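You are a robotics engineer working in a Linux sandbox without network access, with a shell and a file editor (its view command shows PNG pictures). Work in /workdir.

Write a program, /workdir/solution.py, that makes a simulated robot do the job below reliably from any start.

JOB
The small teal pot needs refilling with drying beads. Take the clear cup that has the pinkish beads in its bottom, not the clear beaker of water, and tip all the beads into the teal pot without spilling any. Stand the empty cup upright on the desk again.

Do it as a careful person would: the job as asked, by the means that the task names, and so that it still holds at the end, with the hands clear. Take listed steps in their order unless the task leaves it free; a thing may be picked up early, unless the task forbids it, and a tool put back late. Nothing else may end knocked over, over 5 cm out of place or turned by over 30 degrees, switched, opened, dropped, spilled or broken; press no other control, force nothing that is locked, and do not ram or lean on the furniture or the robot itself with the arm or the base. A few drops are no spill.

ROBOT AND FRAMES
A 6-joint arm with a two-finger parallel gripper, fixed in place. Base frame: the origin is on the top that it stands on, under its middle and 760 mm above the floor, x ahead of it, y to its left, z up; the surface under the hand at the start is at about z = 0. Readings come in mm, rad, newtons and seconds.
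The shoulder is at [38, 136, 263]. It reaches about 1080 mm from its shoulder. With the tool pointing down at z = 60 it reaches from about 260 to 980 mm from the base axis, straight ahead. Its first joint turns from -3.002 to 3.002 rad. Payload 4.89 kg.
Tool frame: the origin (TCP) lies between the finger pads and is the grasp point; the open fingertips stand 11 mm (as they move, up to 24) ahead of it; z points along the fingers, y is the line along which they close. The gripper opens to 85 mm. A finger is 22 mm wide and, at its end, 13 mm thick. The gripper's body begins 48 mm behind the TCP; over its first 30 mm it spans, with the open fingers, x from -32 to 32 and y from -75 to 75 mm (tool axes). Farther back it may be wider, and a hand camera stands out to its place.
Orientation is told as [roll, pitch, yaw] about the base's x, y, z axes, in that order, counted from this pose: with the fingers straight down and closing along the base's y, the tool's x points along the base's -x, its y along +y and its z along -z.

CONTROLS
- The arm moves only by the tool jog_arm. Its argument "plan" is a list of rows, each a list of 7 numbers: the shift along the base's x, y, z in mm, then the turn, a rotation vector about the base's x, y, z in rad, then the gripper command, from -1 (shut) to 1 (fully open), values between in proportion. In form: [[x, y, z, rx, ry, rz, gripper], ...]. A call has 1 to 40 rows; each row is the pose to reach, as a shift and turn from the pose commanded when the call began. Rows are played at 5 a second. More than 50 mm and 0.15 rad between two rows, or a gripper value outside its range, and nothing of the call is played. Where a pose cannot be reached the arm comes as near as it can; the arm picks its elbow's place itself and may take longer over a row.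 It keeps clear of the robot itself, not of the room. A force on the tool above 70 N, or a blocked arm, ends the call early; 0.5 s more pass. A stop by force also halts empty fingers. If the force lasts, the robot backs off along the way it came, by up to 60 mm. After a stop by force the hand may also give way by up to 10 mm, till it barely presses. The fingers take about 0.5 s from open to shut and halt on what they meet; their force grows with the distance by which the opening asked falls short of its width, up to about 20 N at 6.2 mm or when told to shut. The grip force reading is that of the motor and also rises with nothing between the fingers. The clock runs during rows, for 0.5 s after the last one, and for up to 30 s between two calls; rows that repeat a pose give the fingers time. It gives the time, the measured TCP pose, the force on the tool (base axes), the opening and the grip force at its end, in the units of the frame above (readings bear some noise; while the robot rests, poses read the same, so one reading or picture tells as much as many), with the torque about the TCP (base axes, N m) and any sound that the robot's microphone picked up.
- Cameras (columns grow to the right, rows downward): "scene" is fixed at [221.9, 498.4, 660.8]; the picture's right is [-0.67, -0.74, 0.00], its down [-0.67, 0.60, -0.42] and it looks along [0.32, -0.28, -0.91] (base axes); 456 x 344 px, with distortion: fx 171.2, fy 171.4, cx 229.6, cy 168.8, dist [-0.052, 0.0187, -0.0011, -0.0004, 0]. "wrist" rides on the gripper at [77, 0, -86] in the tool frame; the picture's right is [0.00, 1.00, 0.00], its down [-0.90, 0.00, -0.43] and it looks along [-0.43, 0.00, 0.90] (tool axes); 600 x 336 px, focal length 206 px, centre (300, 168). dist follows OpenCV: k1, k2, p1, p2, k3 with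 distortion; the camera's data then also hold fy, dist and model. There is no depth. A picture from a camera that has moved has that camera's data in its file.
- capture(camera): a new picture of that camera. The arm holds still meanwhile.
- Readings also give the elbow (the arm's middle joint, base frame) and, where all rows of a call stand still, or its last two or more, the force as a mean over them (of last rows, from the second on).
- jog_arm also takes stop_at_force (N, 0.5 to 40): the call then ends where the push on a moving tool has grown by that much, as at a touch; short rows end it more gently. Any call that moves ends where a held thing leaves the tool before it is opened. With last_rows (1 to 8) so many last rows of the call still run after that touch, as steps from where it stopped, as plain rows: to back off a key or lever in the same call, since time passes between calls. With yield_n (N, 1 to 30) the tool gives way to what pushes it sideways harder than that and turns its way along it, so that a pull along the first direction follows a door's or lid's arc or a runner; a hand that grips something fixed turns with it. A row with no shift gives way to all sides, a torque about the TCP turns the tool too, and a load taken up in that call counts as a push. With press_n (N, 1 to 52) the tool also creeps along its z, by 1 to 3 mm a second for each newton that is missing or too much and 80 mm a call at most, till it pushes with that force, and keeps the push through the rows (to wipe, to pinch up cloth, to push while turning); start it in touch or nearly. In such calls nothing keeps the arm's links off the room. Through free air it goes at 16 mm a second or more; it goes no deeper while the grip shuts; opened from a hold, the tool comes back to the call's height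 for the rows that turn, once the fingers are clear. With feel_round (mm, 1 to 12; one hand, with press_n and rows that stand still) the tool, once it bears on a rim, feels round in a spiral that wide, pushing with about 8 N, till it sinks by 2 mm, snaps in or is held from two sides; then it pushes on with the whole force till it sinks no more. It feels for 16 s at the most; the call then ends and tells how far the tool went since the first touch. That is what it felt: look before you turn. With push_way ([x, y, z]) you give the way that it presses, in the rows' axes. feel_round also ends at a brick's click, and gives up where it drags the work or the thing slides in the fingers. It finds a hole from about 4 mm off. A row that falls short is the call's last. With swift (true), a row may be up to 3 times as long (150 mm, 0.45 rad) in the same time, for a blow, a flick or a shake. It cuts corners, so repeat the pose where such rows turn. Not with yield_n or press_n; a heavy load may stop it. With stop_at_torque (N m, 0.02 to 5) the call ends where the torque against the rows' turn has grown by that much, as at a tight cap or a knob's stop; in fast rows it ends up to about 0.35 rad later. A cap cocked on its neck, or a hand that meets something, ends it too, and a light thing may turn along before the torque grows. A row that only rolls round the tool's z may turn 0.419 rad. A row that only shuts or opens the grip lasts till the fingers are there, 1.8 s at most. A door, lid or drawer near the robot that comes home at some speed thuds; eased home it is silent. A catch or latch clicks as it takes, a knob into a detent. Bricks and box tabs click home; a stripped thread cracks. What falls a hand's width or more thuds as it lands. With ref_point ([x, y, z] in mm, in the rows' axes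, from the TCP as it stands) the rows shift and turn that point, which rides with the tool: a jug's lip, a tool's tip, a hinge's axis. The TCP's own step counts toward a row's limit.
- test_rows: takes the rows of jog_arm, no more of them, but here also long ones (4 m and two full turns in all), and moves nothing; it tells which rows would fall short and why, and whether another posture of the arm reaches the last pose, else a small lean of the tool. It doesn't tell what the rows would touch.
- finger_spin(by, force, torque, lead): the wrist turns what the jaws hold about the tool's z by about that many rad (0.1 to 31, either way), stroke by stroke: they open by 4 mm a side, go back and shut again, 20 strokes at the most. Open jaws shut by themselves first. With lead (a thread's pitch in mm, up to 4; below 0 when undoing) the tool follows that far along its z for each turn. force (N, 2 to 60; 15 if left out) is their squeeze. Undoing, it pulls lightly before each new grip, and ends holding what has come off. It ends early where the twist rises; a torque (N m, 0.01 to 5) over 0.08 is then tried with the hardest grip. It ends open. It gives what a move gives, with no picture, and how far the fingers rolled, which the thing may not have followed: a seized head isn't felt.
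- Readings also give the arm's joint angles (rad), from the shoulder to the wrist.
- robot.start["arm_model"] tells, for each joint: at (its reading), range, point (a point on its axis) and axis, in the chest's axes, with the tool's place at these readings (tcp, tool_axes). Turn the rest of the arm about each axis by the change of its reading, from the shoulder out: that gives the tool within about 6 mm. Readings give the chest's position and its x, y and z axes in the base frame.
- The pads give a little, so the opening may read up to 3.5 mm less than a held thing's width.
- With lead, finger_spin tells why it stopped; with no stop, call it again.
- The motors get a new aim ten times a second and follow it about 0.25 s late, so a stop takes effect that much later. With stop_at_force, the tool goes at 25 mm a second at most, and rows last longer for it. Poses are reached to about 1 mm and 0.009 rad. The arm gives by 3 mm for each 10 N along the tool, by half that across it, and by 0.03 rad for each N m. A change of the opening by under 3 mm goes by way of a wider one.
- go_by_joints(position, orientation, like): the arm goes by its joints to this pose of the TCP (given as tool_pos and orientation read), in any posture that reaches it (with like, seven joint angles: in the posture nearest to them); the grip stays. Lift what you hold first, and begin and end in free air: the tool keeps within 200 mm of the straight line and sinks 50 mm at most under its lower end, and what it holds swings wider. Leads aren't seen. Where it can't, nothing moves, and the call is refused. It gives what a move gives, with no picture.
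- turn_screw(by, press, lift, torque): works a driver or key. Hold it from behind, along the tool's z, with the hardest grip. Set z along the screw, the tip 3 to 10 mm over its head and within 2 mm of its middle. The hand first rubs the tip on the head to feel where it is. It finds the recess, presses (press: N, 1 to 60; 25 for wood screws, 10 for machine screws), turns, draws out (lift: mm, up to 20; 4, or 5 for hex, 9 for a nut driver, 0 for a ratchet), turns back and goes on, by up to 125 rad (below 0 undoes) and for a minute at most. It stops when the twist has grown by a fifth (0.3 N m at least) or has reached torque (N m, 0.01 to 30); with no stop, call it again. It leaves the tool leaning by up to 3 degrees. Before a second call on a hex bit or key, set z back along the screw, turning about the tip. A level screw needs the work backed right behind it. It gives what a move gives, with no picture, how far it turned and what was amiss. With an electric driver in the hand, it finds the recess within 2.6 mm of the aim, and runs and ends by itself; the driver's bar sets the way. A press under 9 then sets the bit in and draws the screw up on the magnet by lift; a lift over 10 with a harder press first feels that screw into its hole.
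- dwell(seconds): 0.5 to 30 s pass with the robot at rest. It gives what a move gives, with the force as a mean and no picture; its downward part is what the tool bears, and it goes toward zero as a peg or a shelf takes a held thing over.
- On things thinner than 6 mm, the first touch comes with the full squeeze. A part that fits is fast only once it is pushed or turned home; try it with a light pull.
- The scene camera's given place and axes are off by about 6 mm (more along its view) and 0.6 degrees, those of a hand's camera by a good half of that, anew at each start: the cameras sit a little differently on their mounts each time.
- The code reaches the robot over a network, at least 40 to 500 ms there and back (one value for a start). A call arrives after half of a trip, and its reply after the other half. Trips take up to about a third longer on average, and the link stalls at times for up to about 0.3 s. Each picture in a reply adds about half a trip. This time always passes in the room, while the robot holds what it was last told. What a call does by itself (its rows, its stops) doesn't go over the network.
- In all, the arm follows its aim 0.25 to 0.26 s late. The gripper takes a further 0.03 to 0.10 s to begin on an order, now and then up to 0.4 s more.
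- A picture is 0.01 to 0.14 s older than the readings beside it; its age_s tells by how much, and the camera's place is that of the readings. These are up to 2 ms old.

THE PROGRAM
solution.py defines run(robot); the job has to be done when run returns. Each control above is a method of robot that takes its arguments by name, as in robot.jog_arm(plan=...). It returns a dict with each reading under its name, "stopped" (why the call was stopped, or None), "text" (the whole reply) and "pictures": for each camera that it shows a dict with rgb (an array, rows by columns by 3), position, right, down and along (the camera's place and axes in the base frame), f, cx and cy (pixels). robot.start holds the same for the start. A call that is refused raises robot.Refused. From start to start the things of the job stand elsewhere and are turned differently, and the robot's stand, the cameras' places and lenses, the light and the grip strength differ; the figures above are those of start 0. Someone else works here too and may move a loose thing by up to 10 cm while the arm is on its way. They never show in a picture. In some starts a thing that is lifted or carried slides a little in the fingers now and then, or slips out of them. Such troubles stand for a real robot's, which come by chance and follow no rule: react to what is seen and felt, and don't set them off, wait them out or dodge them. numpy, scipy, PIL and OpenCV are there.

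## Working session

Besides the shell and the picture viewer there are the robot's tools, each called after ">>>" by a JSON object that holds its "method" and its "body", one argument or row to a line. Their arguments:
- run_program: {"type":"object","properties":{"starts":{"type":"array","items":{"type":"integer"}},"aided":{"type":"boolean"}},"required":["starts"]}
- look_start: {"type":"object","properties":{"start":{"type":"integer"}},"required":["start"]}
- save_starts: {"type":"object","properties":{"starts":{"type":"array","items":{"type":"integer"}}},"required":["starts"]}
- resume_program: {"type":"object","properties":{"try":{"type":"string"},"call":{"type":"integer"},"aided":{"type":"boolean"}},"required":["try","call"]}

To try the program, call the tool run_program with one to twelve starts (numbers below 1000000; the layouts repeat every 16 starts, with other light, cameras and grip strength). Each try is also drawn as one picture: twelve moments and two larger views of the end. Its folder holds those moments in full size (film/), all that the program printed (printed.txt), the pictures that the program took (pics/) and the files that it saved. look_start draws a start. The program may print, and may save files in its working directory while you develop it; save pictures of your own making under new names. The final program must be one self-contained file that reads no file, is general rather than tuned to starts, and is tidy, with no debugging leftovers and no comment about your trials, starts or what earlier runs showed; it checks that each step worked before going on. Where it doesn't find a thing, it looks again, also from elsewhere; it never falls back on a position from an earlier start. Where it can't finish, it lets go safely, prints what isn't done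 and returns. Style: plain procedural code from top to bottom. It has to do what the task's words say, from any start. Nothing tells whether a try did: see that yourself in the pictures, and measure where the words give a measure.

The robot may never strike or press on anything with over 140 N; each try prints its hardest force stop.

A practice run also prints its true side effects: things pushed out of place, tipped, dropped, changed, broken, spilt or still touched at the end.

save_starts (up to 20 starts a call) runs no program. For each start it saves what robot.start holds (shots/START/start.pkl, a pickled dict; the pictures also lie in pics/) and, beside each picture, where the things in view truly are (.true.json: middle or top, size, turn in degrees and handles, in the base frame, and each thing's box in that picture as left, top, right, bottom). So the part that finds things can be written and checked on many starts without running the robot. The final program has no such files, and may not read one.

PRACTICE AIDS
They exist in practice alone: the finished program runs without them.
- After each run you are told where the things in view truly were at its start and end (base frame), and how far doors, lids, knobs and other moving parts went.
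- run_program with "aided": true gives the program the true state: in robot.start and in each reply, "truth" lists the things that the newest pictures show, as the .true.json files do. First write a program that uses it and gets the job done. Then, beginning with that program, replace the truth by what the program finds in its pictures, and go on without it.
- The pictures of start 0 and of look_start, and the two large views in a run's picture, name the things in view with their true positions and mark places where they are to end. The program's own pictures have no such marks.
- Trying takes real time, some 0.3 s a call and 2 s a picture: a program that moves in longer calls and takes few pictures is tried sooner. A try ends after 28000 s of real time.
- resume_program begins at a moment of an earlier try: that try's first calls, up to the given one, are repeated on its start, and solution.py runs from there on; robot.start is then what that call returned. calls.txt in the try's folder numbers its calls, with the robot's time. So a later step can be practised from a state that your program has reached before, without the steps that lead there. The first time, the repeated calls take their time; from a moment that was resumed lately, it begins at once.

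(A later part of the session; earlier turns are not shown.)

View /workdir/dev/a.png

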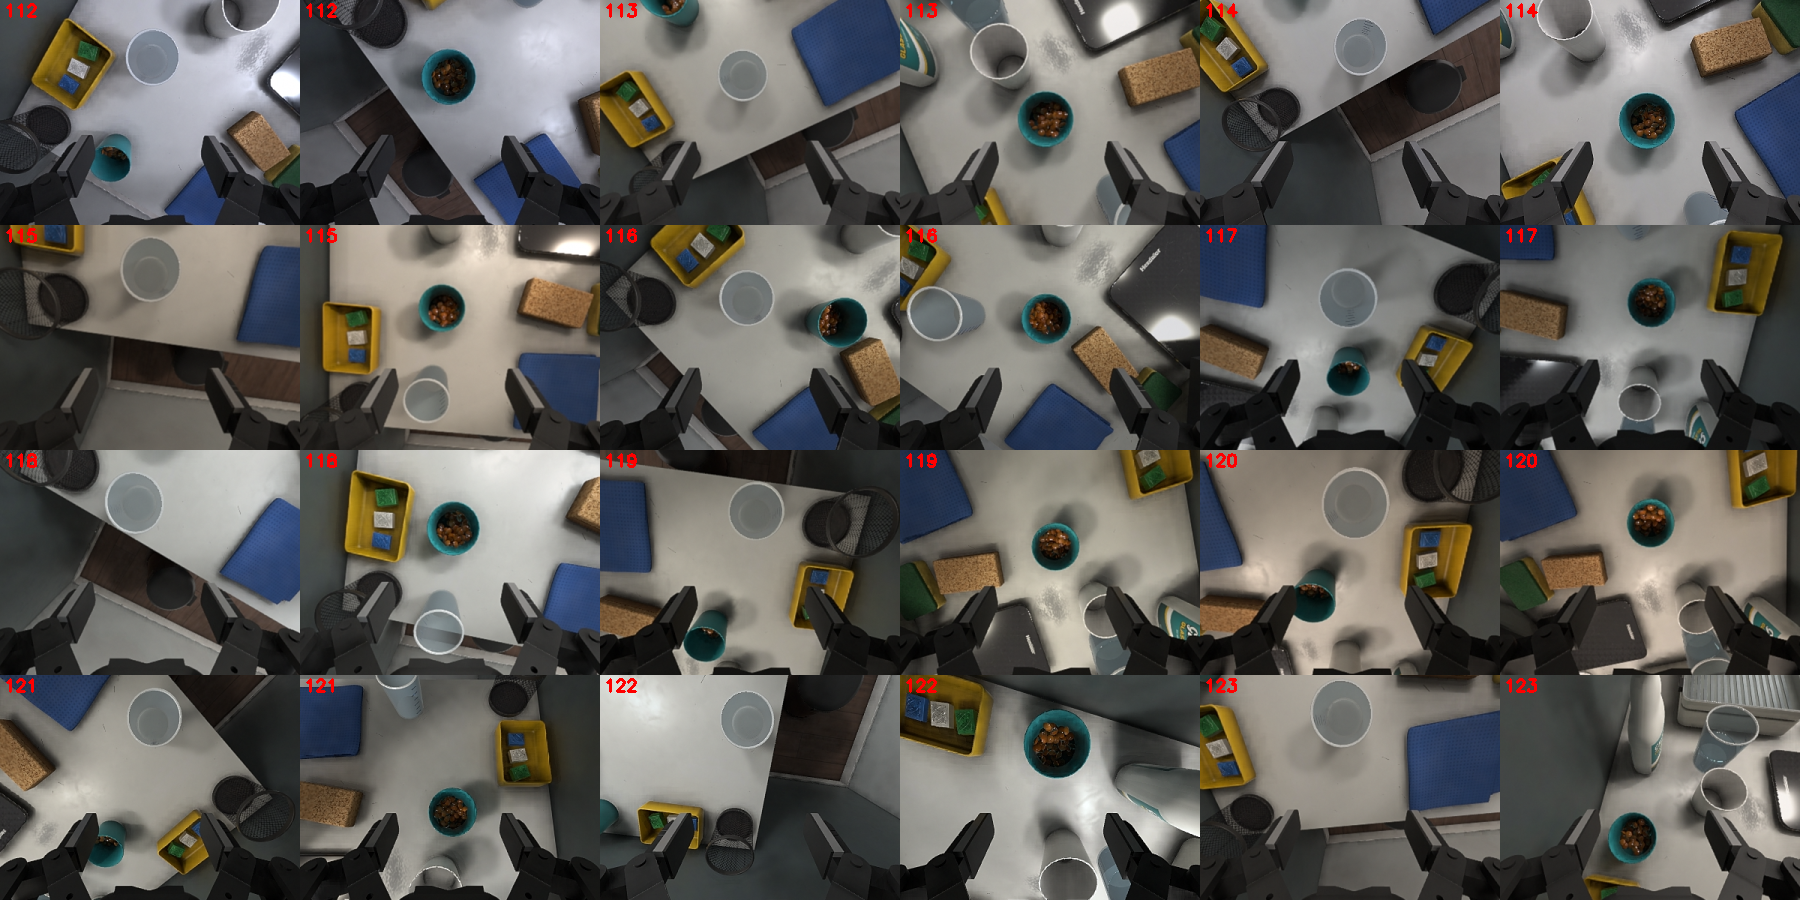

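>>> {"method": "run_program", "body": {
  "starts": [124,125,126,127,138,139,141,142,154,157]
}}

```text
start 124: the program ran to its end; ended at 146 s after 64 calls; force stops 0; side effects: none; picture: runs/026_start124/film.png
truly, at the start (base frame, mm): desiccant cup middle [205.0, 470.0, 43.0], turned 136.0 degrees; desiccant pot middle [239.0, 364.0, 30.0], turned 119.0 degrees; wire brush middle [-26.0, 918.0, 423.0], turned 45.0 degrees; masking tape middle [208.0, 685.0, 717.0], turned 124.0 degrees; pen pot middle [222.0, 640.0, 49.0], turned -45.0 degrees; spanner middle [-21.0, 924.0, 671.0], turned -149.0 degrees
truly, at the end (base frame, mm): desiccant cup middle [208.0, 471.0, 43.0], turned 151.0 degrees; desiccant pot middle [239.0, 364.0, 30.0], turned 119.0 degrees; sanding block middle [138.0, 237.0, 15.0], turned 35.0 degrees; brush cup middle [368.0, 297.0, 38.0], turned -45.0 degrees; folded cleaning cloth middle [-14.0, 325.0, 10.0], turned -41.0 degrees; failed print middle [345.0, 529.0, 11.0], turned -27.0 degrees; failed print middle [320.0, 554.0, 10.0], turned -36.0 degrees; scrap tray middle [322.0, 555.0, 18.0], turned -45.0 degrees; failed print middle [295.0, 579.0, 8.0], turned -45.0 degrees; pen pot middle [222.0, 640.0, 49.0], turned -45.0 degrees; sponge middle [60.0, 159.0, 16.0]; water beaker middle [435.0, 230.0, 55.0], turned -45.0 degrees; bench scale middle [237.0, 96.0, 9.0], turned -45.0 degrees; spray bottle middle [527.0, 329.0, 135.0], turned -45.0 degrees; masking tape middle [423.0, 470.0, 515.0], turned 124.0 degrees; bench scale tare button middle [215.0, -4.0, 19.0], slid to -0.0 (shut 0.0, open 2.0)
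truly, parts that move: dryer lid turns from 0 (shut) to 95 (open) degrees: -0 at the start, -0 to -0 on the way, -0 at the end; bench scale tare button slides from 0 (shut) to 2 (open) mm: -0 at the start, -0 to -0 on the way, -0 at the end; spray bottle trigger turns from 0 (shut) to 20 (open) degrees: -0 at the start, -0 to -0 on the way, -0 at the end; dryer start key slides from 0 (shut) to 2 (open) mm: -0 at the start, -0 to -0 on the way, -0 at the end; dryer dial turns from 0 (shut) to 120 (open) degrees: 0 at the start, 0 to 0 on the way, 0 at the end
The beads are in the pot and the empty cup stands upright.

start 125: the program ran to its end; ended at 211 s after 73 calls; force stops 0; side effects: none; picture: runs/026_start125/film.png
truly, at the start (base frame, mm): desiccant cup middle [725.0, 182.0, 43.0], turned 131.0 degrees; desiccant pot middle [675.0, -145.0, 30.0], turned 36.0 degrees; water beaker middle [513.0, -152.0, 55.0], turned -135.0 degrees; brush cup middle [580.0, -85.0, 38.0], turned -135.0 degrees; dryer lid middle [322.0, -266.0, 124.0], turned to -0.0 degrees (shut 0.0, open 95.0); spray bottle middle [612.0, -244.0, 135.0], turned -135.0 degrees; masking tape middle [752.0, -141.0, 515.0], turned 34.0 degrees; bench scale middle [378.0, 46.0, 9.0], turned -135.0 degrees; sanding block middle [520.0, 145.0, 15.0], turned -55.0 degrees; filler tin middle [247.0, -57.0, 11.0], turned -135.0 degrees; filament dryer middle [329.0, -272.0, 36.0], turned -135.0 degrees; filler tin lid middle [221.0, 12.0, 3.0], turned -110.0 degrees; sponge middle [442.0, 223.0, 16.0]; safety goggles middle [747.0, -133.0, 679.0], turned 45.0 degrees
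truly, at the end (base frame, mm): desiccant cup middle [725.0, 180.0, 43.0], turned 130.0 degrees; desiccant pot middle [675.0, -145.0, 30.0], turned 36.0 degrees; spray bottle trigger middle [638.0, -218.0, 225.0], turned to -0.0 degrees (shut 0.0, open 20.0); brush cup middle [580.0, -85.0, 38.0], turned -135.0 degrees; spray bottle middle [612.0, -244.0, 135.0], turned -135.0 degrees; water beaker middle [513.0, -152.0, 55.0], turned -135.0 degrees; failed print middle [812.0, -62.0, 11.0], turned -117.0 degrees; failed print middle [837.0, -37.0, 10.0], turned -126.0 degrees; scrap tray middle [838.0, -39.0, 18.0], turned -135.0 degrees; failed print middle [861.0, -13.0, 8.0], turned -135.0 degrees; sanding block middle [520.0, 145.0, 15.0], turned -55.0 degrees; pen pot middle [923.0, 60.0, 49.0], turned -135.0 degrees; masking tape middle [752.0, -141.0, 515.0], turned 34.0 degrees; bench scale middle [378.0, 46.0, 9.0], turned -135.0 degrees; dryer lid middle [322.0, -266.0, 124.0], turned to -0.0 degrees (shut 0.0, open 95.0); sponge middle [442.0, 223.0, 16.0]
truly, parts that move: dryer lid turns from 0 (shut) to 95 (open) degrees: -0 at the start, -0 to -0 on the way, -0 at the end; spray bottle trigger turns from 0 (shut) to 20 (open) degrees: -0 at the start, -0 to -0 on the way, -0 at the end; bench scale tare button slides from 0 (shut) to 2 (open) mm: -0 at the start, -0 to -0 on the way, -0 at the end; large printer spool turntable turns from 0 (shut) to 360 (open) degrees: -0 at the start, -0 to -0 on the way, -0 at the end
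The beads are in the pot and the empty cup stands upright.

start 126: the program ran to its end; ended at 209 s after 69 calls; force stops 0; side effects: none; picture: runs/026_start126/film.png
truly, at the start (base frame, mm): desiccant cup middle [214.0, 407.0, 43.0], turned 98.0 degrees; desiccant pot middle [403.0, 454.0, 30.0], turned 124.0 degrees; pen pot middle [223.0, 640.0, 49.0], turned -45.0 degrees; masking tape middle [424.0, 470.0, 515.0], turned 124.0 degrees; masking tape middle [208.0, 685.0, 717.0], turned 124.0 degrees; failed print middle [296.0, 578.0, 8.0], turned -45.0 degrees; scrap tray middle [322.0, 555.0, 18.0], turned -45.0 degrees; failed print middle [320.0, 554.0, 10.0], turned -36.0 degrees; safety goggles middle [416.0, 465.0, 679.0], turned 135.0 degrees; failed print middle [345.0, 529.0, 11.0], turned -27.0 degrees
truly, at the end (base frame, mm): desiccant cup middle [213.0, 407.0, 43.0], turned 87.0 degrees; desiccant pot middle [403.0, 454.0, 30.0], turned 124.0 degrees; spray bottle trigger middle [501.0, 355.0, 225.0], turned to -0.0 degrees (shut 0.0, open 20.0); brush cup middle [368.0, 297.0, 38.0], turned -45.0 degrees; spray bottle middle [527.0, 329.0, 135.0], turned -45.0 degrees; water beaker middle [435.0, 230.0, 55.0], turned -45.0 degrees; failed print middle [345.0, 529.0, 11.0], turned -27.0 degrees; failed print middle [320.0, 554.0, 10.0], turned -36.0 degrees; scrap tray middle [322.0, 555.0, 18.0], turned -45.0 degrees; failed print middle [296.0, 578.0, 8.0], turned -45.0 degrees; sanding block middle [138.0, 237.0, 15.0], turned 35.0 degrees; masking tape middle [424.0, 470.0, 515.0], turned 124.0 degrees; pen pot middle [223.0, 640.0, 49.0], turned -45.0 degrees; bench scale middle [237.0, 95.0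, 9.0], turned -45.0 degrees; dryer lid middle [549.0, 40.0, 124.0], turned to -0.0 degrees (shut 0.0, open 95.0); sponge middle [60.0, 159.0, 16.0]
truly, parts that move: spray bottle trigger turns from 0 (shut) to 20 (open) degrees: -0 at the start, -0 to -0 on the way, -0 at the end; dryer lid turns from 0 (shut) to 95 (open) degrees: -0 at the start, -0 to -0 on the way, -0 at the end; bench scale tare button slides from 0 (shut) to 2 (open) mm: -0 at the start, -0 to -0 on the way, -0 at the end
The beads are in the pot and the empty cup stands upright.

start 127: the program ran to its end; ended at 153 s after 65 calls; force stops 0; side effects: none; picture: runs/026_start127/film.png
truly, at the start (base frame, mm): desiccant cup middle [205.0, 513.0, 43.0], turned -141.0 degrees; desiccant pot middle [191.0, 372.0, 30.0], turned 28.0 degrees; wire brush middle [-26.0, 918.0, 423.0], turned 45.0 degrees
truly, at the end (base frame, mm): desiccant cup middle [198.0, 507.0, 43.0], turned -142.0 degrees; desiccant pot middle [191.0, 372.0, 30.0], turned 28.0 degrees; sanding block middle [138.0, 237.0, 15.0], turned 35.0 degrees; folded cleaning cloth middle [-14.0, 325.0, 10.0], turned -41.0 degrees; sponge middle [60.0, 159.0, 16.0]; brush cup middle [368.0, 297.0, 38.0], turned -45.0 degrees; bench scale middle [237.0, 95.0, 9.0], turned -45.0 degrees; failed print middle [345.0, 529.0, 11.0], turned -27.0 degrees; failed print middle [320.0, 554.0, 10.0], turned -36.0 degrees; scrap tray middle [322.0, 555.0, 18.0], turned -45.0 degrees; failed print middle [296.0, 578.0, 8.0], turned -45.0 degrees; pen pot middle [223.0, 640.0, 49.0], turned -45.0 degrees; water beaker middle [435.0, 230.0, 55.0], turned -45.0 degrees; spray bottle trigger middle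 [501.0, 355.0, 225.0], turned to -0.0 degrees (shut 0.0, open 20.0); bench scale tare button middle [215.0, -4.0, 19.0], slid to -0.0 (shut 0.0, open 2.0); spray bottle middle [527.0, 329.0, 135.0], turned -45.0 degrees
truly, parts that move: spray bottle trigger turns from 0 (shut) to 20 (open) degrees: -0 at the start, -0 to -0 on the way, -0 at the end; dryer lid turns from 0 (shut) to 95 (open) degrees: -0 at the start, -0 to -0 on the way, -0 at the end; bench scale tare button slides from 0 (shut) to 2 (open) mm: -0 at the start, -0 to -0 on the way, -0 at the end
The beads are in the pot and the empty cup stands upright.

start 138: the program ran to its end; ended at 228 s after 71 calls; force stops 0; side effects: none; picture: runs/026_start138/film.png
truly, at the start (base frame, mm): desiccant cup middle [71.0, 490.0, 43.0], turned 160.0 degrees; desiccant pot middle [433.0, 444.0, 30.0], turned 43.0 degrees; wire brush middle [-26.0, 918.0, 423.0], turned 45.0 degrees; masking tape middle [208.0, 685.0, 717.0], turned 124.0 degrees; masking tape middle [424.0, 470.0, 515.0], turned 124.0 degrees; spanner middle [-21.0, 924.0, 671.0], turned -149.0 degrees; pen pot middle [223.0, 640.0, 49.0], turned -45.0 degrees
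truly, at the end (base frame, mm): desiccant cup middle [74.0, 487.0, 43.0], turned 157.0 degrees; desiccant pot middle [433.0, 444.0, 30.0], turned 43.0 degrees; brush cup middle [368.0, 297.0, 38.0], turned -45.0 degrees; spray bottle middle [527.0, 329.0, 135.0], turned -45.0 degrees; water beaker middle [435.0, 230.0, 55.0], turned -45.0 degrees; failed print middle [345.0, 529.0, 11.0], turned -27.0 degrees; failed print middle [320.0, 554.0, 10.0], turned -36.0 degrees; scrap tray middle [322.0, 555.0, 18.0], turned -45.0 degrees; failed print middle [296.0, 578.0, 8.0], turned -45.0 degrees; pen pot middle [223.0, 640.0, 49.0], turned -45.0 degrees; sanding block middle [138.0, 237.0, 15.0], turned 35.0 degrees; bench scale middle [237.0, 95.0, 9.0], turned -45.0 degrees; dryer lid middle [549.0, 40.0, 124.0], turned to -0.0 degrees (shut 0.0, open 95.0); masking tape middle [424.0, 470.0, 515.0], turned 124.0 degrees; filament dryer middle [555.0, 46.0, 36.0], turned -45.0 degrees; folded cleaning cloth middle [-14.0, 325.0, 10.0], turned -41.0 degrees
truly, parts that move: dryer lid turns from 0 (shut) to 95 (open) degrees: -0 at the start, -0 to -0 on the way, -0 at the end; bench scale tare button slides from 0 (shut) to 2 (open) mm: -0 at the start, -0 to -0 on the way, -0 at the end; spray bottle trigger turns from 0 (shut) to 20 (open) degrees: -0 at the start, -0 to -0 on the way, -0 at the end; dryer dial turns from 0 (shut) to 120 (open) degrees: 0 at the start, 0 to 0 on the way, 0 at the end
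The beads are in the pot and the empty cup stands upright.

start 139: the program ran to its end; ended at 227 s after 66 calls; force stops 0; side effects: none; picture: runs/026_start139/film.png
truly, at the start (base frame, mm): desiccant cup middle [187.0, 388.0, 43.0], turned 149.0 degrees; desiccant pot middle [394.0, 451.0, 30.0], turned -105.0 degrees; dryer lid middle [549.0, 40.0, 124.0], turned to -0.0 degrees (shut 0.0, open 95.0); spray bottle trigger middle [501.0, 355.0, 225.0], turned to -0.0 degrees (shut 0.0, open 20.0); water beaker middle [435.0, 230.0, 55.0], turned -45.0 degrees; spray bottle middle [527.0, 329.0, 135.0], turned -45.0 degrees; filament dryer middle [555.0, 46.0, 36.0], turned -45.0 degrees; brush cup middle [368.0, 297.0, 38.0], turned -45.0 degrees; masking tape middle [423.0, 470.0, 515.0], turned 124.0 degrees; dryer plug middle [855.0, 49.0, 221.0], turned -45.0 degrees; filler tin middle [339.0, -35.0, 11.0], turned -45.0 degrees; glue stick middle [640.0, -102.0, 49.0], turned -45.0 degrees; bench scale middle [237.0, 96.0, 9.0], turned -45.0 degrees; printed plaque middle [408.0, -108.0, 7.0], turned -45.0 degrees; dryer cord middle [809.0, 49.0, 51.0]; filler tin lid middle [271.0, -61.0, 3.0], turned -20.0 degrees
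truly, at the end (base frame, mm): desiccant pot middle [394.0, 451.0, 30.0], turned -105.0 degrees; spray bottle trigger middle [501.0, 355.0, 225.0], turned to -0.0 degrees (shut 0.0, open 20.0); failed print middle [345.0, 529.0, 11.0], turned -27.0 degrees; spray bottle middle [527.0, 329.0, 135.0], turned -45.0 degrees; scrap tray middle [322.0, 555.0, 18.0], turned -45.0 degrees; brush cup middle [368.0, 297.0, 38.0], turned -45.0 degrees; water beaker middle [435.0, 230.0, 55.0], turned -45.0 degrees; pen pot middle [222.0, 640.0, 49.0], turned -45.0 degrees; masking tape middle [423.0, 470.0, 515.0], turned 124.0 degrees; sanding block middle [138.0, 237.0, 15.0], turned 35.0 degrees; bench scale middle [237.0, 96.0, 9.0], turned -45.0 degrees; dryer lid middle [549.0, 40.0, 124.0], turned to -0.0 degrees (shut 0.0, open 95.0)
truly, parts that move: dryer lid turns from 0 (shut) to 95 (open) degrees: -0 at the start, -0 to -0 on the way, -0 at the end; spray bottle trigger turns from 0 (shut) to 20 (open) degrees: -0 at the start, -0 to -0 on the way, -0 at the end; bench scale tare button slides from 0 (shut) to 2 (open) mm: -0 at the start, -0 to -0 on the way, -0 at the end
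The beads are in the pot and the empty cup stands upright.

start 141: the program ran to its end; ended at 197 s after 73 calls; force stops 0; side effects: none; picture: runs/026_start141/film.png
truly, at the start (base frame, mm): desiccant cup middle [725.0, 182.0, 43.0], turned 131.0 degrees; desiccant pot middle [675.0, -145.0, 30.0], turned 36.0 degrees; spray bottle trigger middle [638.0, -218.0, 225.0], turned to -0.0 degrees (shut 0.0, open 20.0); dryer lid middle [322.0, -266.0, 124.0], turned to -0.0 degrees (shut 0.0, open 95.0); masking tape middle [752.0, -141.0, 515.0], turned 34.0 degrees; water beaker middle [513.0, -152.0, 55.0], turned -135.0 degrees; spray bottle middle [612.0, -244.0, 135.0], turned -135.0 degrees; safety goggles middle [747.0, -133.0, 679.0], turned 45.0 degrees; brush cup middle [580.0, -85.0, 38.0], turned -135.0 degrees; filament dryer middle [329.0, -272.0, 36.0], turned -135.0 degrees; bench scale middle [378.0, 46.0, 9.0], turned -135.0 degrees; filler tin middle [247.0, -57.0, 11.0], turned -135.0 degrees
truly, at the end (base frame, mm): desiccant cup middle [721.0, 185.0, 43.0], turned 123.0 degrees; desiccant pot middle [675.0, -145.0, 30.0], turned 36.0 degrees; spray bottle trigger middle [638.0, -218.0, 225.0], turned to -0.0 degrees (shut 0.0, open 20.0); brush cup middle [580.0, -85.0, 38.0], turned -135.0 degrees; spray bottle middle [612.0, -244.0, 135.0], turned -135.0 degrees; water beaker middle [513.0, -152.0, 55.0], turned -135.0 degrees; failed print middle [812.0, -62.0, 11.0], turned -117.0 degrees; failed print middle [837.0, -37.0, 10.0], turned -126.0 degrees; scrap tray middle [838.0, -39.0, 18.0], turned -135.0 degrees; failed print middle [861.0, -13.0, 8.0], turned -135.0 degrees; sanding block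 middle [520.0, 145.0, 15.0], turned -55.0 degrees; masking tape middle [752.0, -141.0, 515.0], turned 34.0 degrees; bench scale middle [378.0, 46.0, 9.0], turned -135.0 degrees; pen pot middle [923.0, 60.0, 49.0], turned -135.0 degrees; dryer lid middle [322.0, -266.0, 124.0], turned to -0.0 degrees (shut 0.0, open 95.0); filament dryer middle [329.0, -272.0, 36.0], turned -135.0 degrees
truly, parts that move: spray bottle trigger turns from 0 (shut) to 20 (open) degrees: -0 at the start, -0 to -0 on the way, -0 at the end; dryer lid turns from 0 (shut) to 95 (open) degrees: -0 at the start, -0 to -0 on the way, -0 at the end; bench scale tare button slides from 0 (shut) to 2 (open) mm: -0 at the start, -0 to -0 on the way, -0 at the end
The beads are in the pot and the empty cup stands upright.

start 142: the program ran to its end; ended at 205 s after 66 calls; force stops 0; side effects: none; picture: runs/026_start142/film.png
truly, at the start (base frame, mm): desiccant cup middle [214.0, 407.0, 43.0], turned 98.0 degrees; desiccant pot middle [403.0, 454.0, 30.0], turned 124.0 degrees; masking tape middle [208.0, 685.0, 717.0], turned 124.0 degrees; wire brush middle [-26.0, 918.0, 423.0], turned 45.0 degrees; masking tape middle [424.0, 470.0, 515.0], turned 124.0 degrees; pen pot middle [223.0, 640.0, 49.0], turned -45.0 degrees; safety goggles middle [416.0, 465.0, 679.0], turned 135.0 degrees; spanner middle [-21.0, 924.0, 671.0], turned -149.0 degrees; failed print middle [296.0, 578.0, 8.0], turned -45.0 degrees
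truly, at the end (base frame, mm): desiccant cup middle [214.0, 406.0, 43.0], turned 97.0 degrees; desiccant pot middle [403.0, 454.0, 30.0], turned 124.0 degrees; failed print middle [345.0, 529.0, 11.0], turned -27.0 degrees; scrap tray middle [322.0, 555.0, 18.0], turned -45.0 degrees; failed print middle [320.0, 554.0, 10.0], turned -36.0 degrees; brush cup middle [368.0, 297.0, 38.0], turned -45.0 degrees; spray bottle middle [527.0, 329.0, 135.0], turned -45.0 degrees; water beaker middle [435.0, 230.0, 55.0], turned -45.0 degrees; pen pot middle [223.0, 640.0, 49.0], turned -45.0 degrees; masking tape middle [424.0, 470.0, 515.0], turned 124.0 degrees; sanding block middle [138.0, 237.0, 15.0], turned 35.0 degrees; bench scale middle [237.0, 95.0, 9.0], turned -45.0 degrees; folded cleaning cloth middle [-14.0, 325.0, 10.0], turned -41.0 degrees
truly, parts that move: spray bottle trigger turns from 0 (shut) to 20 (open) degrees: -0 at the start, -0 to -0 on the way, -0 at the end; dryer lid turns from 0 (shut) to 95 (open) degrees: -0 at the start, -0 to -0 on the way, -0 at the end; bench scale tare button slides from 0 (shut) to 2 (open) mm: -0 at the start, -0 to -0 on the way, -0 at the end; dryer dial turns from 0 (shut) to 120 (open) degrees: 0 at the start, 0 to 0 on the way, 0 at the end
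The beads are in the pot and the empty cup stands upright.

start 154: the program ran to its end; ended at 204 s after 69 calls; force stops 0; side effects: none; picture: runs/026_start154/film.png
truly, at the start (base frame, mm): desiccant cup middle [71.0, 490.0, 43.0], turned 160.0 degrees; desiccant pot middle [433.0, 444.0, 30.0], turned 43.0 degrees; masking tape middle [424.0, 470.0, 515.0], turned 124.0 degrees; masking tape middle [208.0, 685.0, 717.0], turned 124.0 degrees; pen pot middle [223.0, 640.0, 49.0], turned -45.0 degrees; wire brush middle [-26.0, 918.0, 423.0], turned 45.0 degrees; safety goggles middle [416.0, 465.0, 679.0], turned 135.0 degrees; failed print middle [296.0, 578.0, 8.0], turned -45.0 degrees; scrap tray middle [322.0, 555.0, 18.0], turned -45.0 degrees; failed print middle [320.0, 554.0, 10.0], turned -36.0 degrees; failed print middle [345.0, 529.0, 11.0], turned -27.0 degrees
truly, at the end (base frame, mm): desiccant cup middle [71.0, 490.0, 43.0], turned 161.0 degrees; desiccant pot middle [433.0, 444.0, 30.0], turned 43.0 degrees; brush cup middle [368.0, 297.0, 38.0], turned -45.0 degrees; failed print middle [345.0, 529.0, 11.0], turned -27.0 degrees; spray bottle middle [527.0, 329.0, 135.0], turned -45.0 degrees; failed print middle [320.0, 554.0, 10.0], turned -36.0 degrees; scrap tray middle [322.0, 555.0, 18.0], turned -45.0 degrees; water beaker middle [435.0, 230.0, 55.0], turned -45.0 degrees; failed print middle [296.0, 578.0, 8.0], turned -45.0 degrees; pen pot middle [223.0, 640.0, 49.0], turned -45.0 degrees; sanding block middle [138.0, 237.0, 15.0], turned 35.0 degrees; bench scale middle [237.0, 95.0, 9.0], turned -45.0 degrees; masking tape middle [424.0, 470.0, 515.0], turned 124.0 degrees; dryer lid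 middle [549.0, 40.0, 124.0], turned to -0.0 degrees (shut 0.0, open 95.0); folded cleaning cloth middle [-14.0, 325.0, 10.0], turned -41.0 degrees; filament dryer middle [555.0, 46.0, 36.0], turned -45.0 degrees
truly, parts that move: spray bottle trigger turns from 0 (shut) to 20 (open) degrees: -0 at the start, -0 to -0 on the way, -0 at the end; dryer lid turns from 0 (shut) to 95 (open) degrees: -0 at the start, -0 to -0 on the way, -0 at the end; bench scale tare button slides from 0 (shut) to 2 (open) mm: -0 at the start, -0 to -0 on the way, -0 at the end
The beads are in the pot and the empty cup stands upright.

start 157: the program ran to its end; ended at 185 s after 67 calls; force stops 0; side effects: none; picture: runs/026_start157/film.png
truly, at the start (base frame, mm): desiccant cup middle [725.0, 182.0, 43.0], turned 131.0 degrees; desiccant pot middle [675.0, -145.0, 30.0], turned 36.0 degrees; sanding block middle [520.0, 145.0, 15.0], turned -55.0 degrees; folded cleaning cloth middle [608.0, 297.0, 10.0], turned -131.0 degrees; sponge middle [442.0, 223.0, 16.0]; masking tape middle [752.0, -141.0, 515.0], turned 34.0 degrees; bench scale middle [378.0, 46.0, 9.0], turned -135.0 degrees; brush cup middle [580.0, -85.0, 38.0], turned -135.0 degrees
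truly, at the end (base frame, mm): desiccant cup middle [724.0, 180.0, 43.0], turned 130.0 degrees; desiccant pot middle [675.0, -145.0, 30.0], turned 36.0 degrees; spray bottle trigger middle [638.0, -218.0, 225.0], turned to -0.0 degrees (shut 0.0, open 20.0); spray bottle middle [612.0, -244.0, 135.0], turned -135.0 degrees; brush cup middle [580.0, -85.0, 38.0], turned -135.0 degrees; water beaker middle [513.0, -152.0, 55.0], turned -135.0 degrees; failed print middle [812.0, -62.0, 11.0], turned -117.0 degrees; scrap tray middle [838.0, -39.0, 18.0], turned -135.0 degrees; pen pot middle [923.0, 60.0, 49.0], turned -135.0 degrees; sanding block middle [520.0, 145.0, 15.0], turned -55.0 degrees; dryer lid middle [322.0, -266.0, 124.0], turned to -0.0 degrees (shut 0.0, open 95.0); bench scale middle [378.0, 46.0, 9.0], turned -135.0 degrees; masking tape middle [752.0, -141.0, 515.0], turned 34.0 degrees; filament dryer middle [328.0, -272.0, 36.0], turned -135.0 degrees
truly, parts that move: spray bottle trigger turns from 0 (shut) to 20 (open) degrees: -0 at the start, -0 to -0 on the way, -0 at the end; bench scale tare button slides from 0 (shut) to 2 (open) mm: -0 at the start, -0 to -0 on the way, -0 at the end; dryer lid turns from 0 (shut) to 95 (open) degrees: -0 at the start, -0 to -0 on the way, -0 at the end; dryer start key slides from 0 (shut) to 2 (open) mm: -0 at the start, -0 to -0 on the way, -0 at the end
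The beads are in the pot and the empty cup stands upright.
```

```bash
cd /workdir; cmp solution.py dev/final_025.py && echo same; wc -l solution.py; cd dev; cat ends.py; python ends.py 026; ls -la a.png
```

```text
same
1429 solution.py
"""Crops of the last two wrist pictures (cup, pot) of tries."""
from lib import *
ims=[]
for d in sorted(sum((glob.glob(f'/workdir/runs/{p}*') for p in sys.argv[1:]),[]),key=lambda d:int(d.split('start')[1])):
    fs=sorted(glob.glob(d+'/pics/*wrist.png'))[-2:]
    for f in fs:
        im=cv2.resize(cv2.imread(f)[...,::-1][20:320,100:500],None,fx=.75,fy=.75,interpolation=cv2.INTER_AREA).copy()
        cv2.putText(im,d.split('start')[1],(4,16),0,.55,(255,0,0),2);ims.append(im)
save(grid(ims,6))
-rw-r--r-- 1 agent agent 1953826 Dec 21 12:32 a.png
```

View /workdir/dev/a.png

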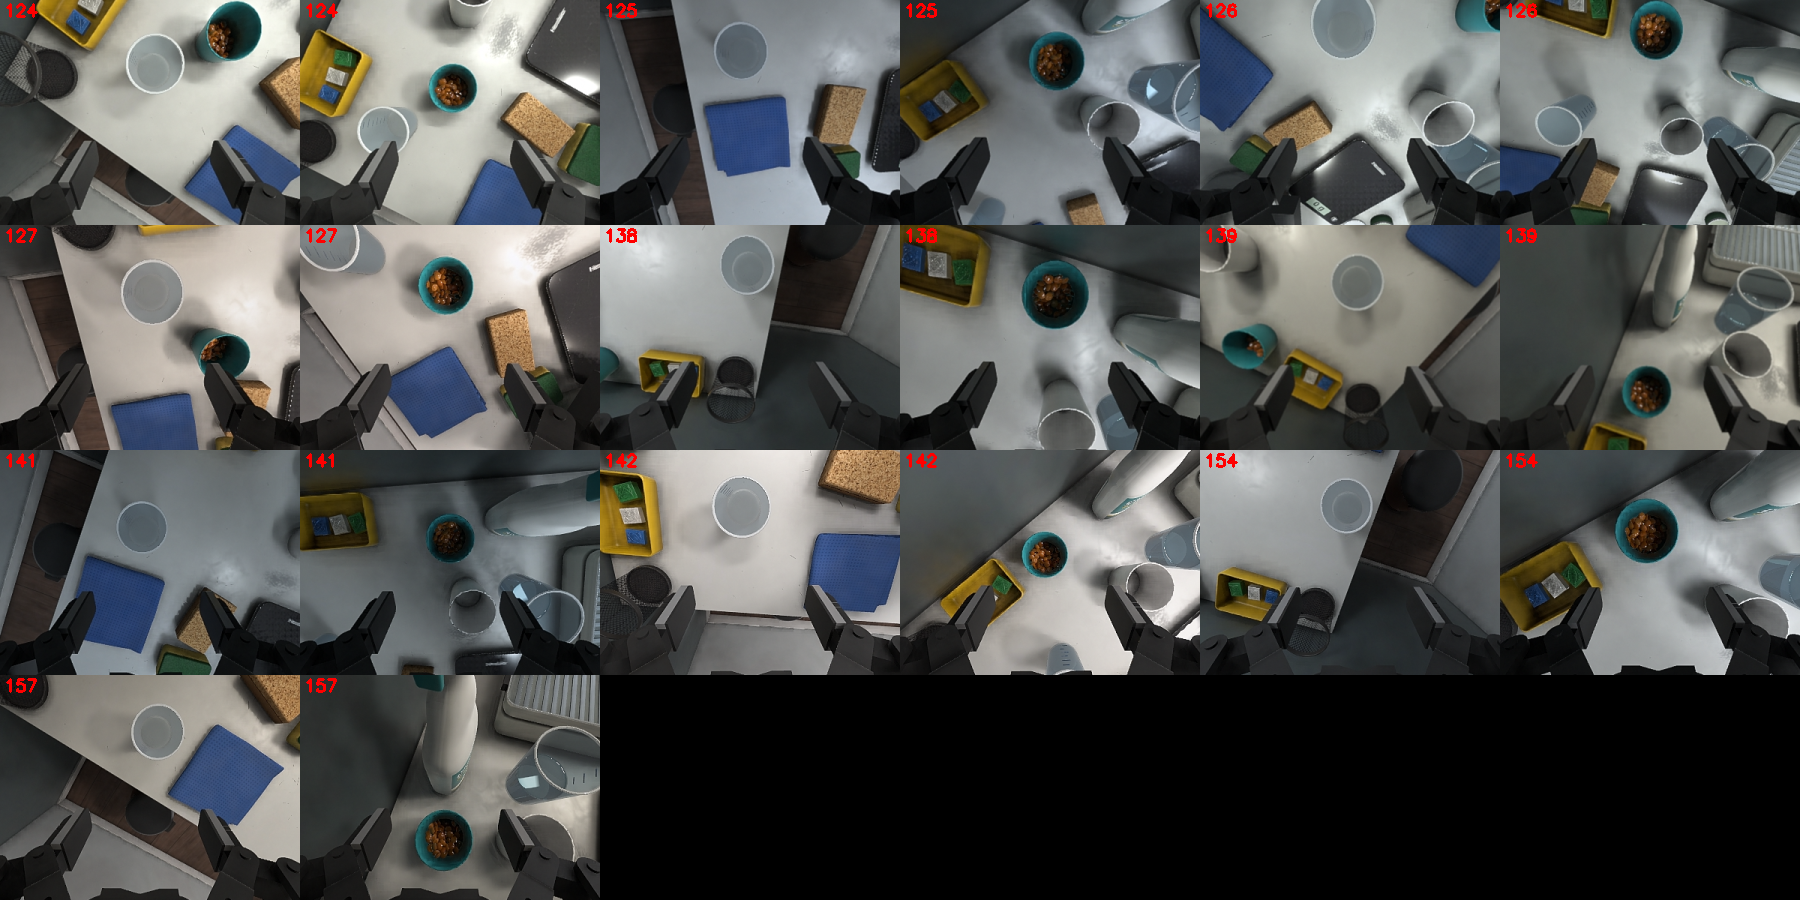

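```bash
cd /workdir; ls -d runs/025* runs/026*; for d in runs/025* runs/026*; do echo "== $d"; cat $d/printed.txt; done; ls runs/026*start139 runs/026*start139/film
```

```text
runs/025_start112
runs/025_start113
runs/025_start114
runs/025_start115
runs/025_start116
runs/025_start117
runs/025_start118
runs/025_start119
runs/025_start120
runs/025_start121
runs/025_start122
runs/025_start123
runs/026_start124
runs/026_start125
runs/026_start126
runs/026_start127
runs/026_start138
runs/026_start139
runs/026_start141
runs/026_start142
runs/026_start154
runs/026_start157
== runs/025_start112
The beads are in the pot and the empty cup stands upright.
== runs/025_start113
The beads are in the pot and the empty cup stands upright.
== runs/025_start114
The beads are in the pot and the empty cup stands upright.
== runs/025_start115
The beads are in the pot and the empty cup stands upright.
== runs/025_start116
The beads are in the pot and the empty cup stands upright.
== runs/025_start117
The beads are in the pot and the empty cup stands upright.
== runs/025_start118
The beads are in the pot and the empty cup stands upright.
== runs/025_start119
The beads are in the pot and the empty cup stands upright.
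== runs/025_start120
The beads are in the pot and the empty cup stands upright.
== runs/025_start121
The beads are in the pot and the empty cup stands upright.
== runs/025_start122
The beads are in the pot and the empty cup stands upright.
== runs/025_start123
The beads are in the pot and the empty cup stands upright.
== runs/026_start124
The beads are in the pot and the empty cup stands upright.
== runs/026_start125
The beads are in the pot and the empty cup stands upright.
== runs/026_start126
The beads are in the pot and the empty cup stands upright.
== runs/026_start127
The beads are in the pot and the empty cup stands upright.
== runs/026_start138
The beads are in the pot and the empty cup stands upright.
== runs/026_start139
The beads are in the pot and the empty cup stands upright.
== runs/026_start141
The beads are in the pot and the empty cup stands upright.
== runs/026_start142
The beads are in the pot and the empty cup stands upright.
== runs/026_start154
The beads are in the pot and the empty cup stands upright.
== runs/026_start157
The beads are in the pot and the empty cup stands upright.
runs/026_start139:
calls.txt
film
film.png
pics
printed.txt
solution.py

runs/026_start139/film:
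00_0s.png
01_17s.png
02_30s.png
03_42s.png
04_54s.png
05_69s.png
06_78s.png
07_123s.png
08_154s.png
09_172s.png
10_206s.png
11_227s.png
```

```bash
cd /workdir; for d in runs/025* runs/026*; do cmp -s $d/solution.py solution.py && s=same || s=DIFF; echo "$d $s $(wc -l < $d/calls.txt)"; done; cut -c1-220 runs/026_start139/calls.txt; grep -n -i -E "open\(|imread|imwrite|pickle|truth|start [0-9]|trial|debug|TODO" solution.py
```

```text
runs/025_start112 same 66
runs/025_start113 same 62
runs/025_start114 same 63
runs/025_start115 same 65
runs/025_start116 same 68
runs/025_start117 same 67
runs/025_start118 same 65
runs/025_start119 same 66
runs/025_start120 same 70
runs/025_start121 same 71
runs/025_start122 same 70
runs/025_start123 same 66
runs/026_start124 same 64
runs/026_start125 same 73
runs/026_start126 same 69
runs/026_start127 same 65
runs/026_start138 same 71
runs/026_start139 same 66
runs/026_start141 same 73
runs/026_start142 same 66
runs/026_start154 same 69
runs/026_start157 same 67
1 2.0 s jog_arm
2 2.5 s capture
3 5.7 s jog_arm
4 6.2 s capture
5 9.5 s jog_arm
6 10.1 s capture
7 16.9 s jog_arm
8 17.4 s capture
9 21.8 s jog_arm
10 22.4 s capture
11 26.1 s jog_arm
12 26.7 s capture
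13 29.8 s jog_arm
14 30.4 s capture
15 35.6 s jog_arm
16 36.2 s capture
17 41.8 s jog_arm
18 44.6 s jog_arm
19 45.1 s capture
20 48.2 s jog_arm
21 48.8 s capture
22 53.8 s jog_arm
23 54.4 s capture
24 57.5 s jog_arm
25 58.0 s capture
26 61.0 s jog_arm
27 61.5 s capture
28 64.6 s jog_arm
29 65.1 s capture
30 68.9 s jog_arm
31 69.4 s capture
32 72.3 s jog_arm
33 72.9 s capture
34 77.6 s jog_arm
35 78.2 s capture
36 114.4 s jog_arm
37 114.9 s capture
38 117.6 s jog_arm
39 118.1 s capture
40 123.2 s jog_arm
41 125.2 s jog_arm
42 128.3 s jog_arm
43 128.8 s capture
44 140.9 s jog_arm
45 147.2 s jog_arm
46 147.8 s capture
47 153.3 s jog_arm
48 153.9 s capture
49 157.8 s jog_arm
50 158.3 s capture
51 162.4 s jog_arm
52 171.3 s jog_arm
53 174.9 s jog_arm
54 179.8 s jog_arm
55 192.2 s jog_arm
56 197.4 s jog_arm
57 197.9 s capture
58 201.9 s jog_arm
59 205.3 s jog_arm
60 207.2 s dwell
61 209.2 s jog_arm
62 212.5 s jog_arm
63 218.6 s jog_arm
64 219.2 s capture
65 226.4 s jog_arm
66 226.9 s capture
809:        def misfit(trial):
810:            pixels, outward = outline(trial)
813:            return np.r_[np.concatenate(gaps) / 0.3, (trial - last) / [8, 3, 8, 0.15]]
```

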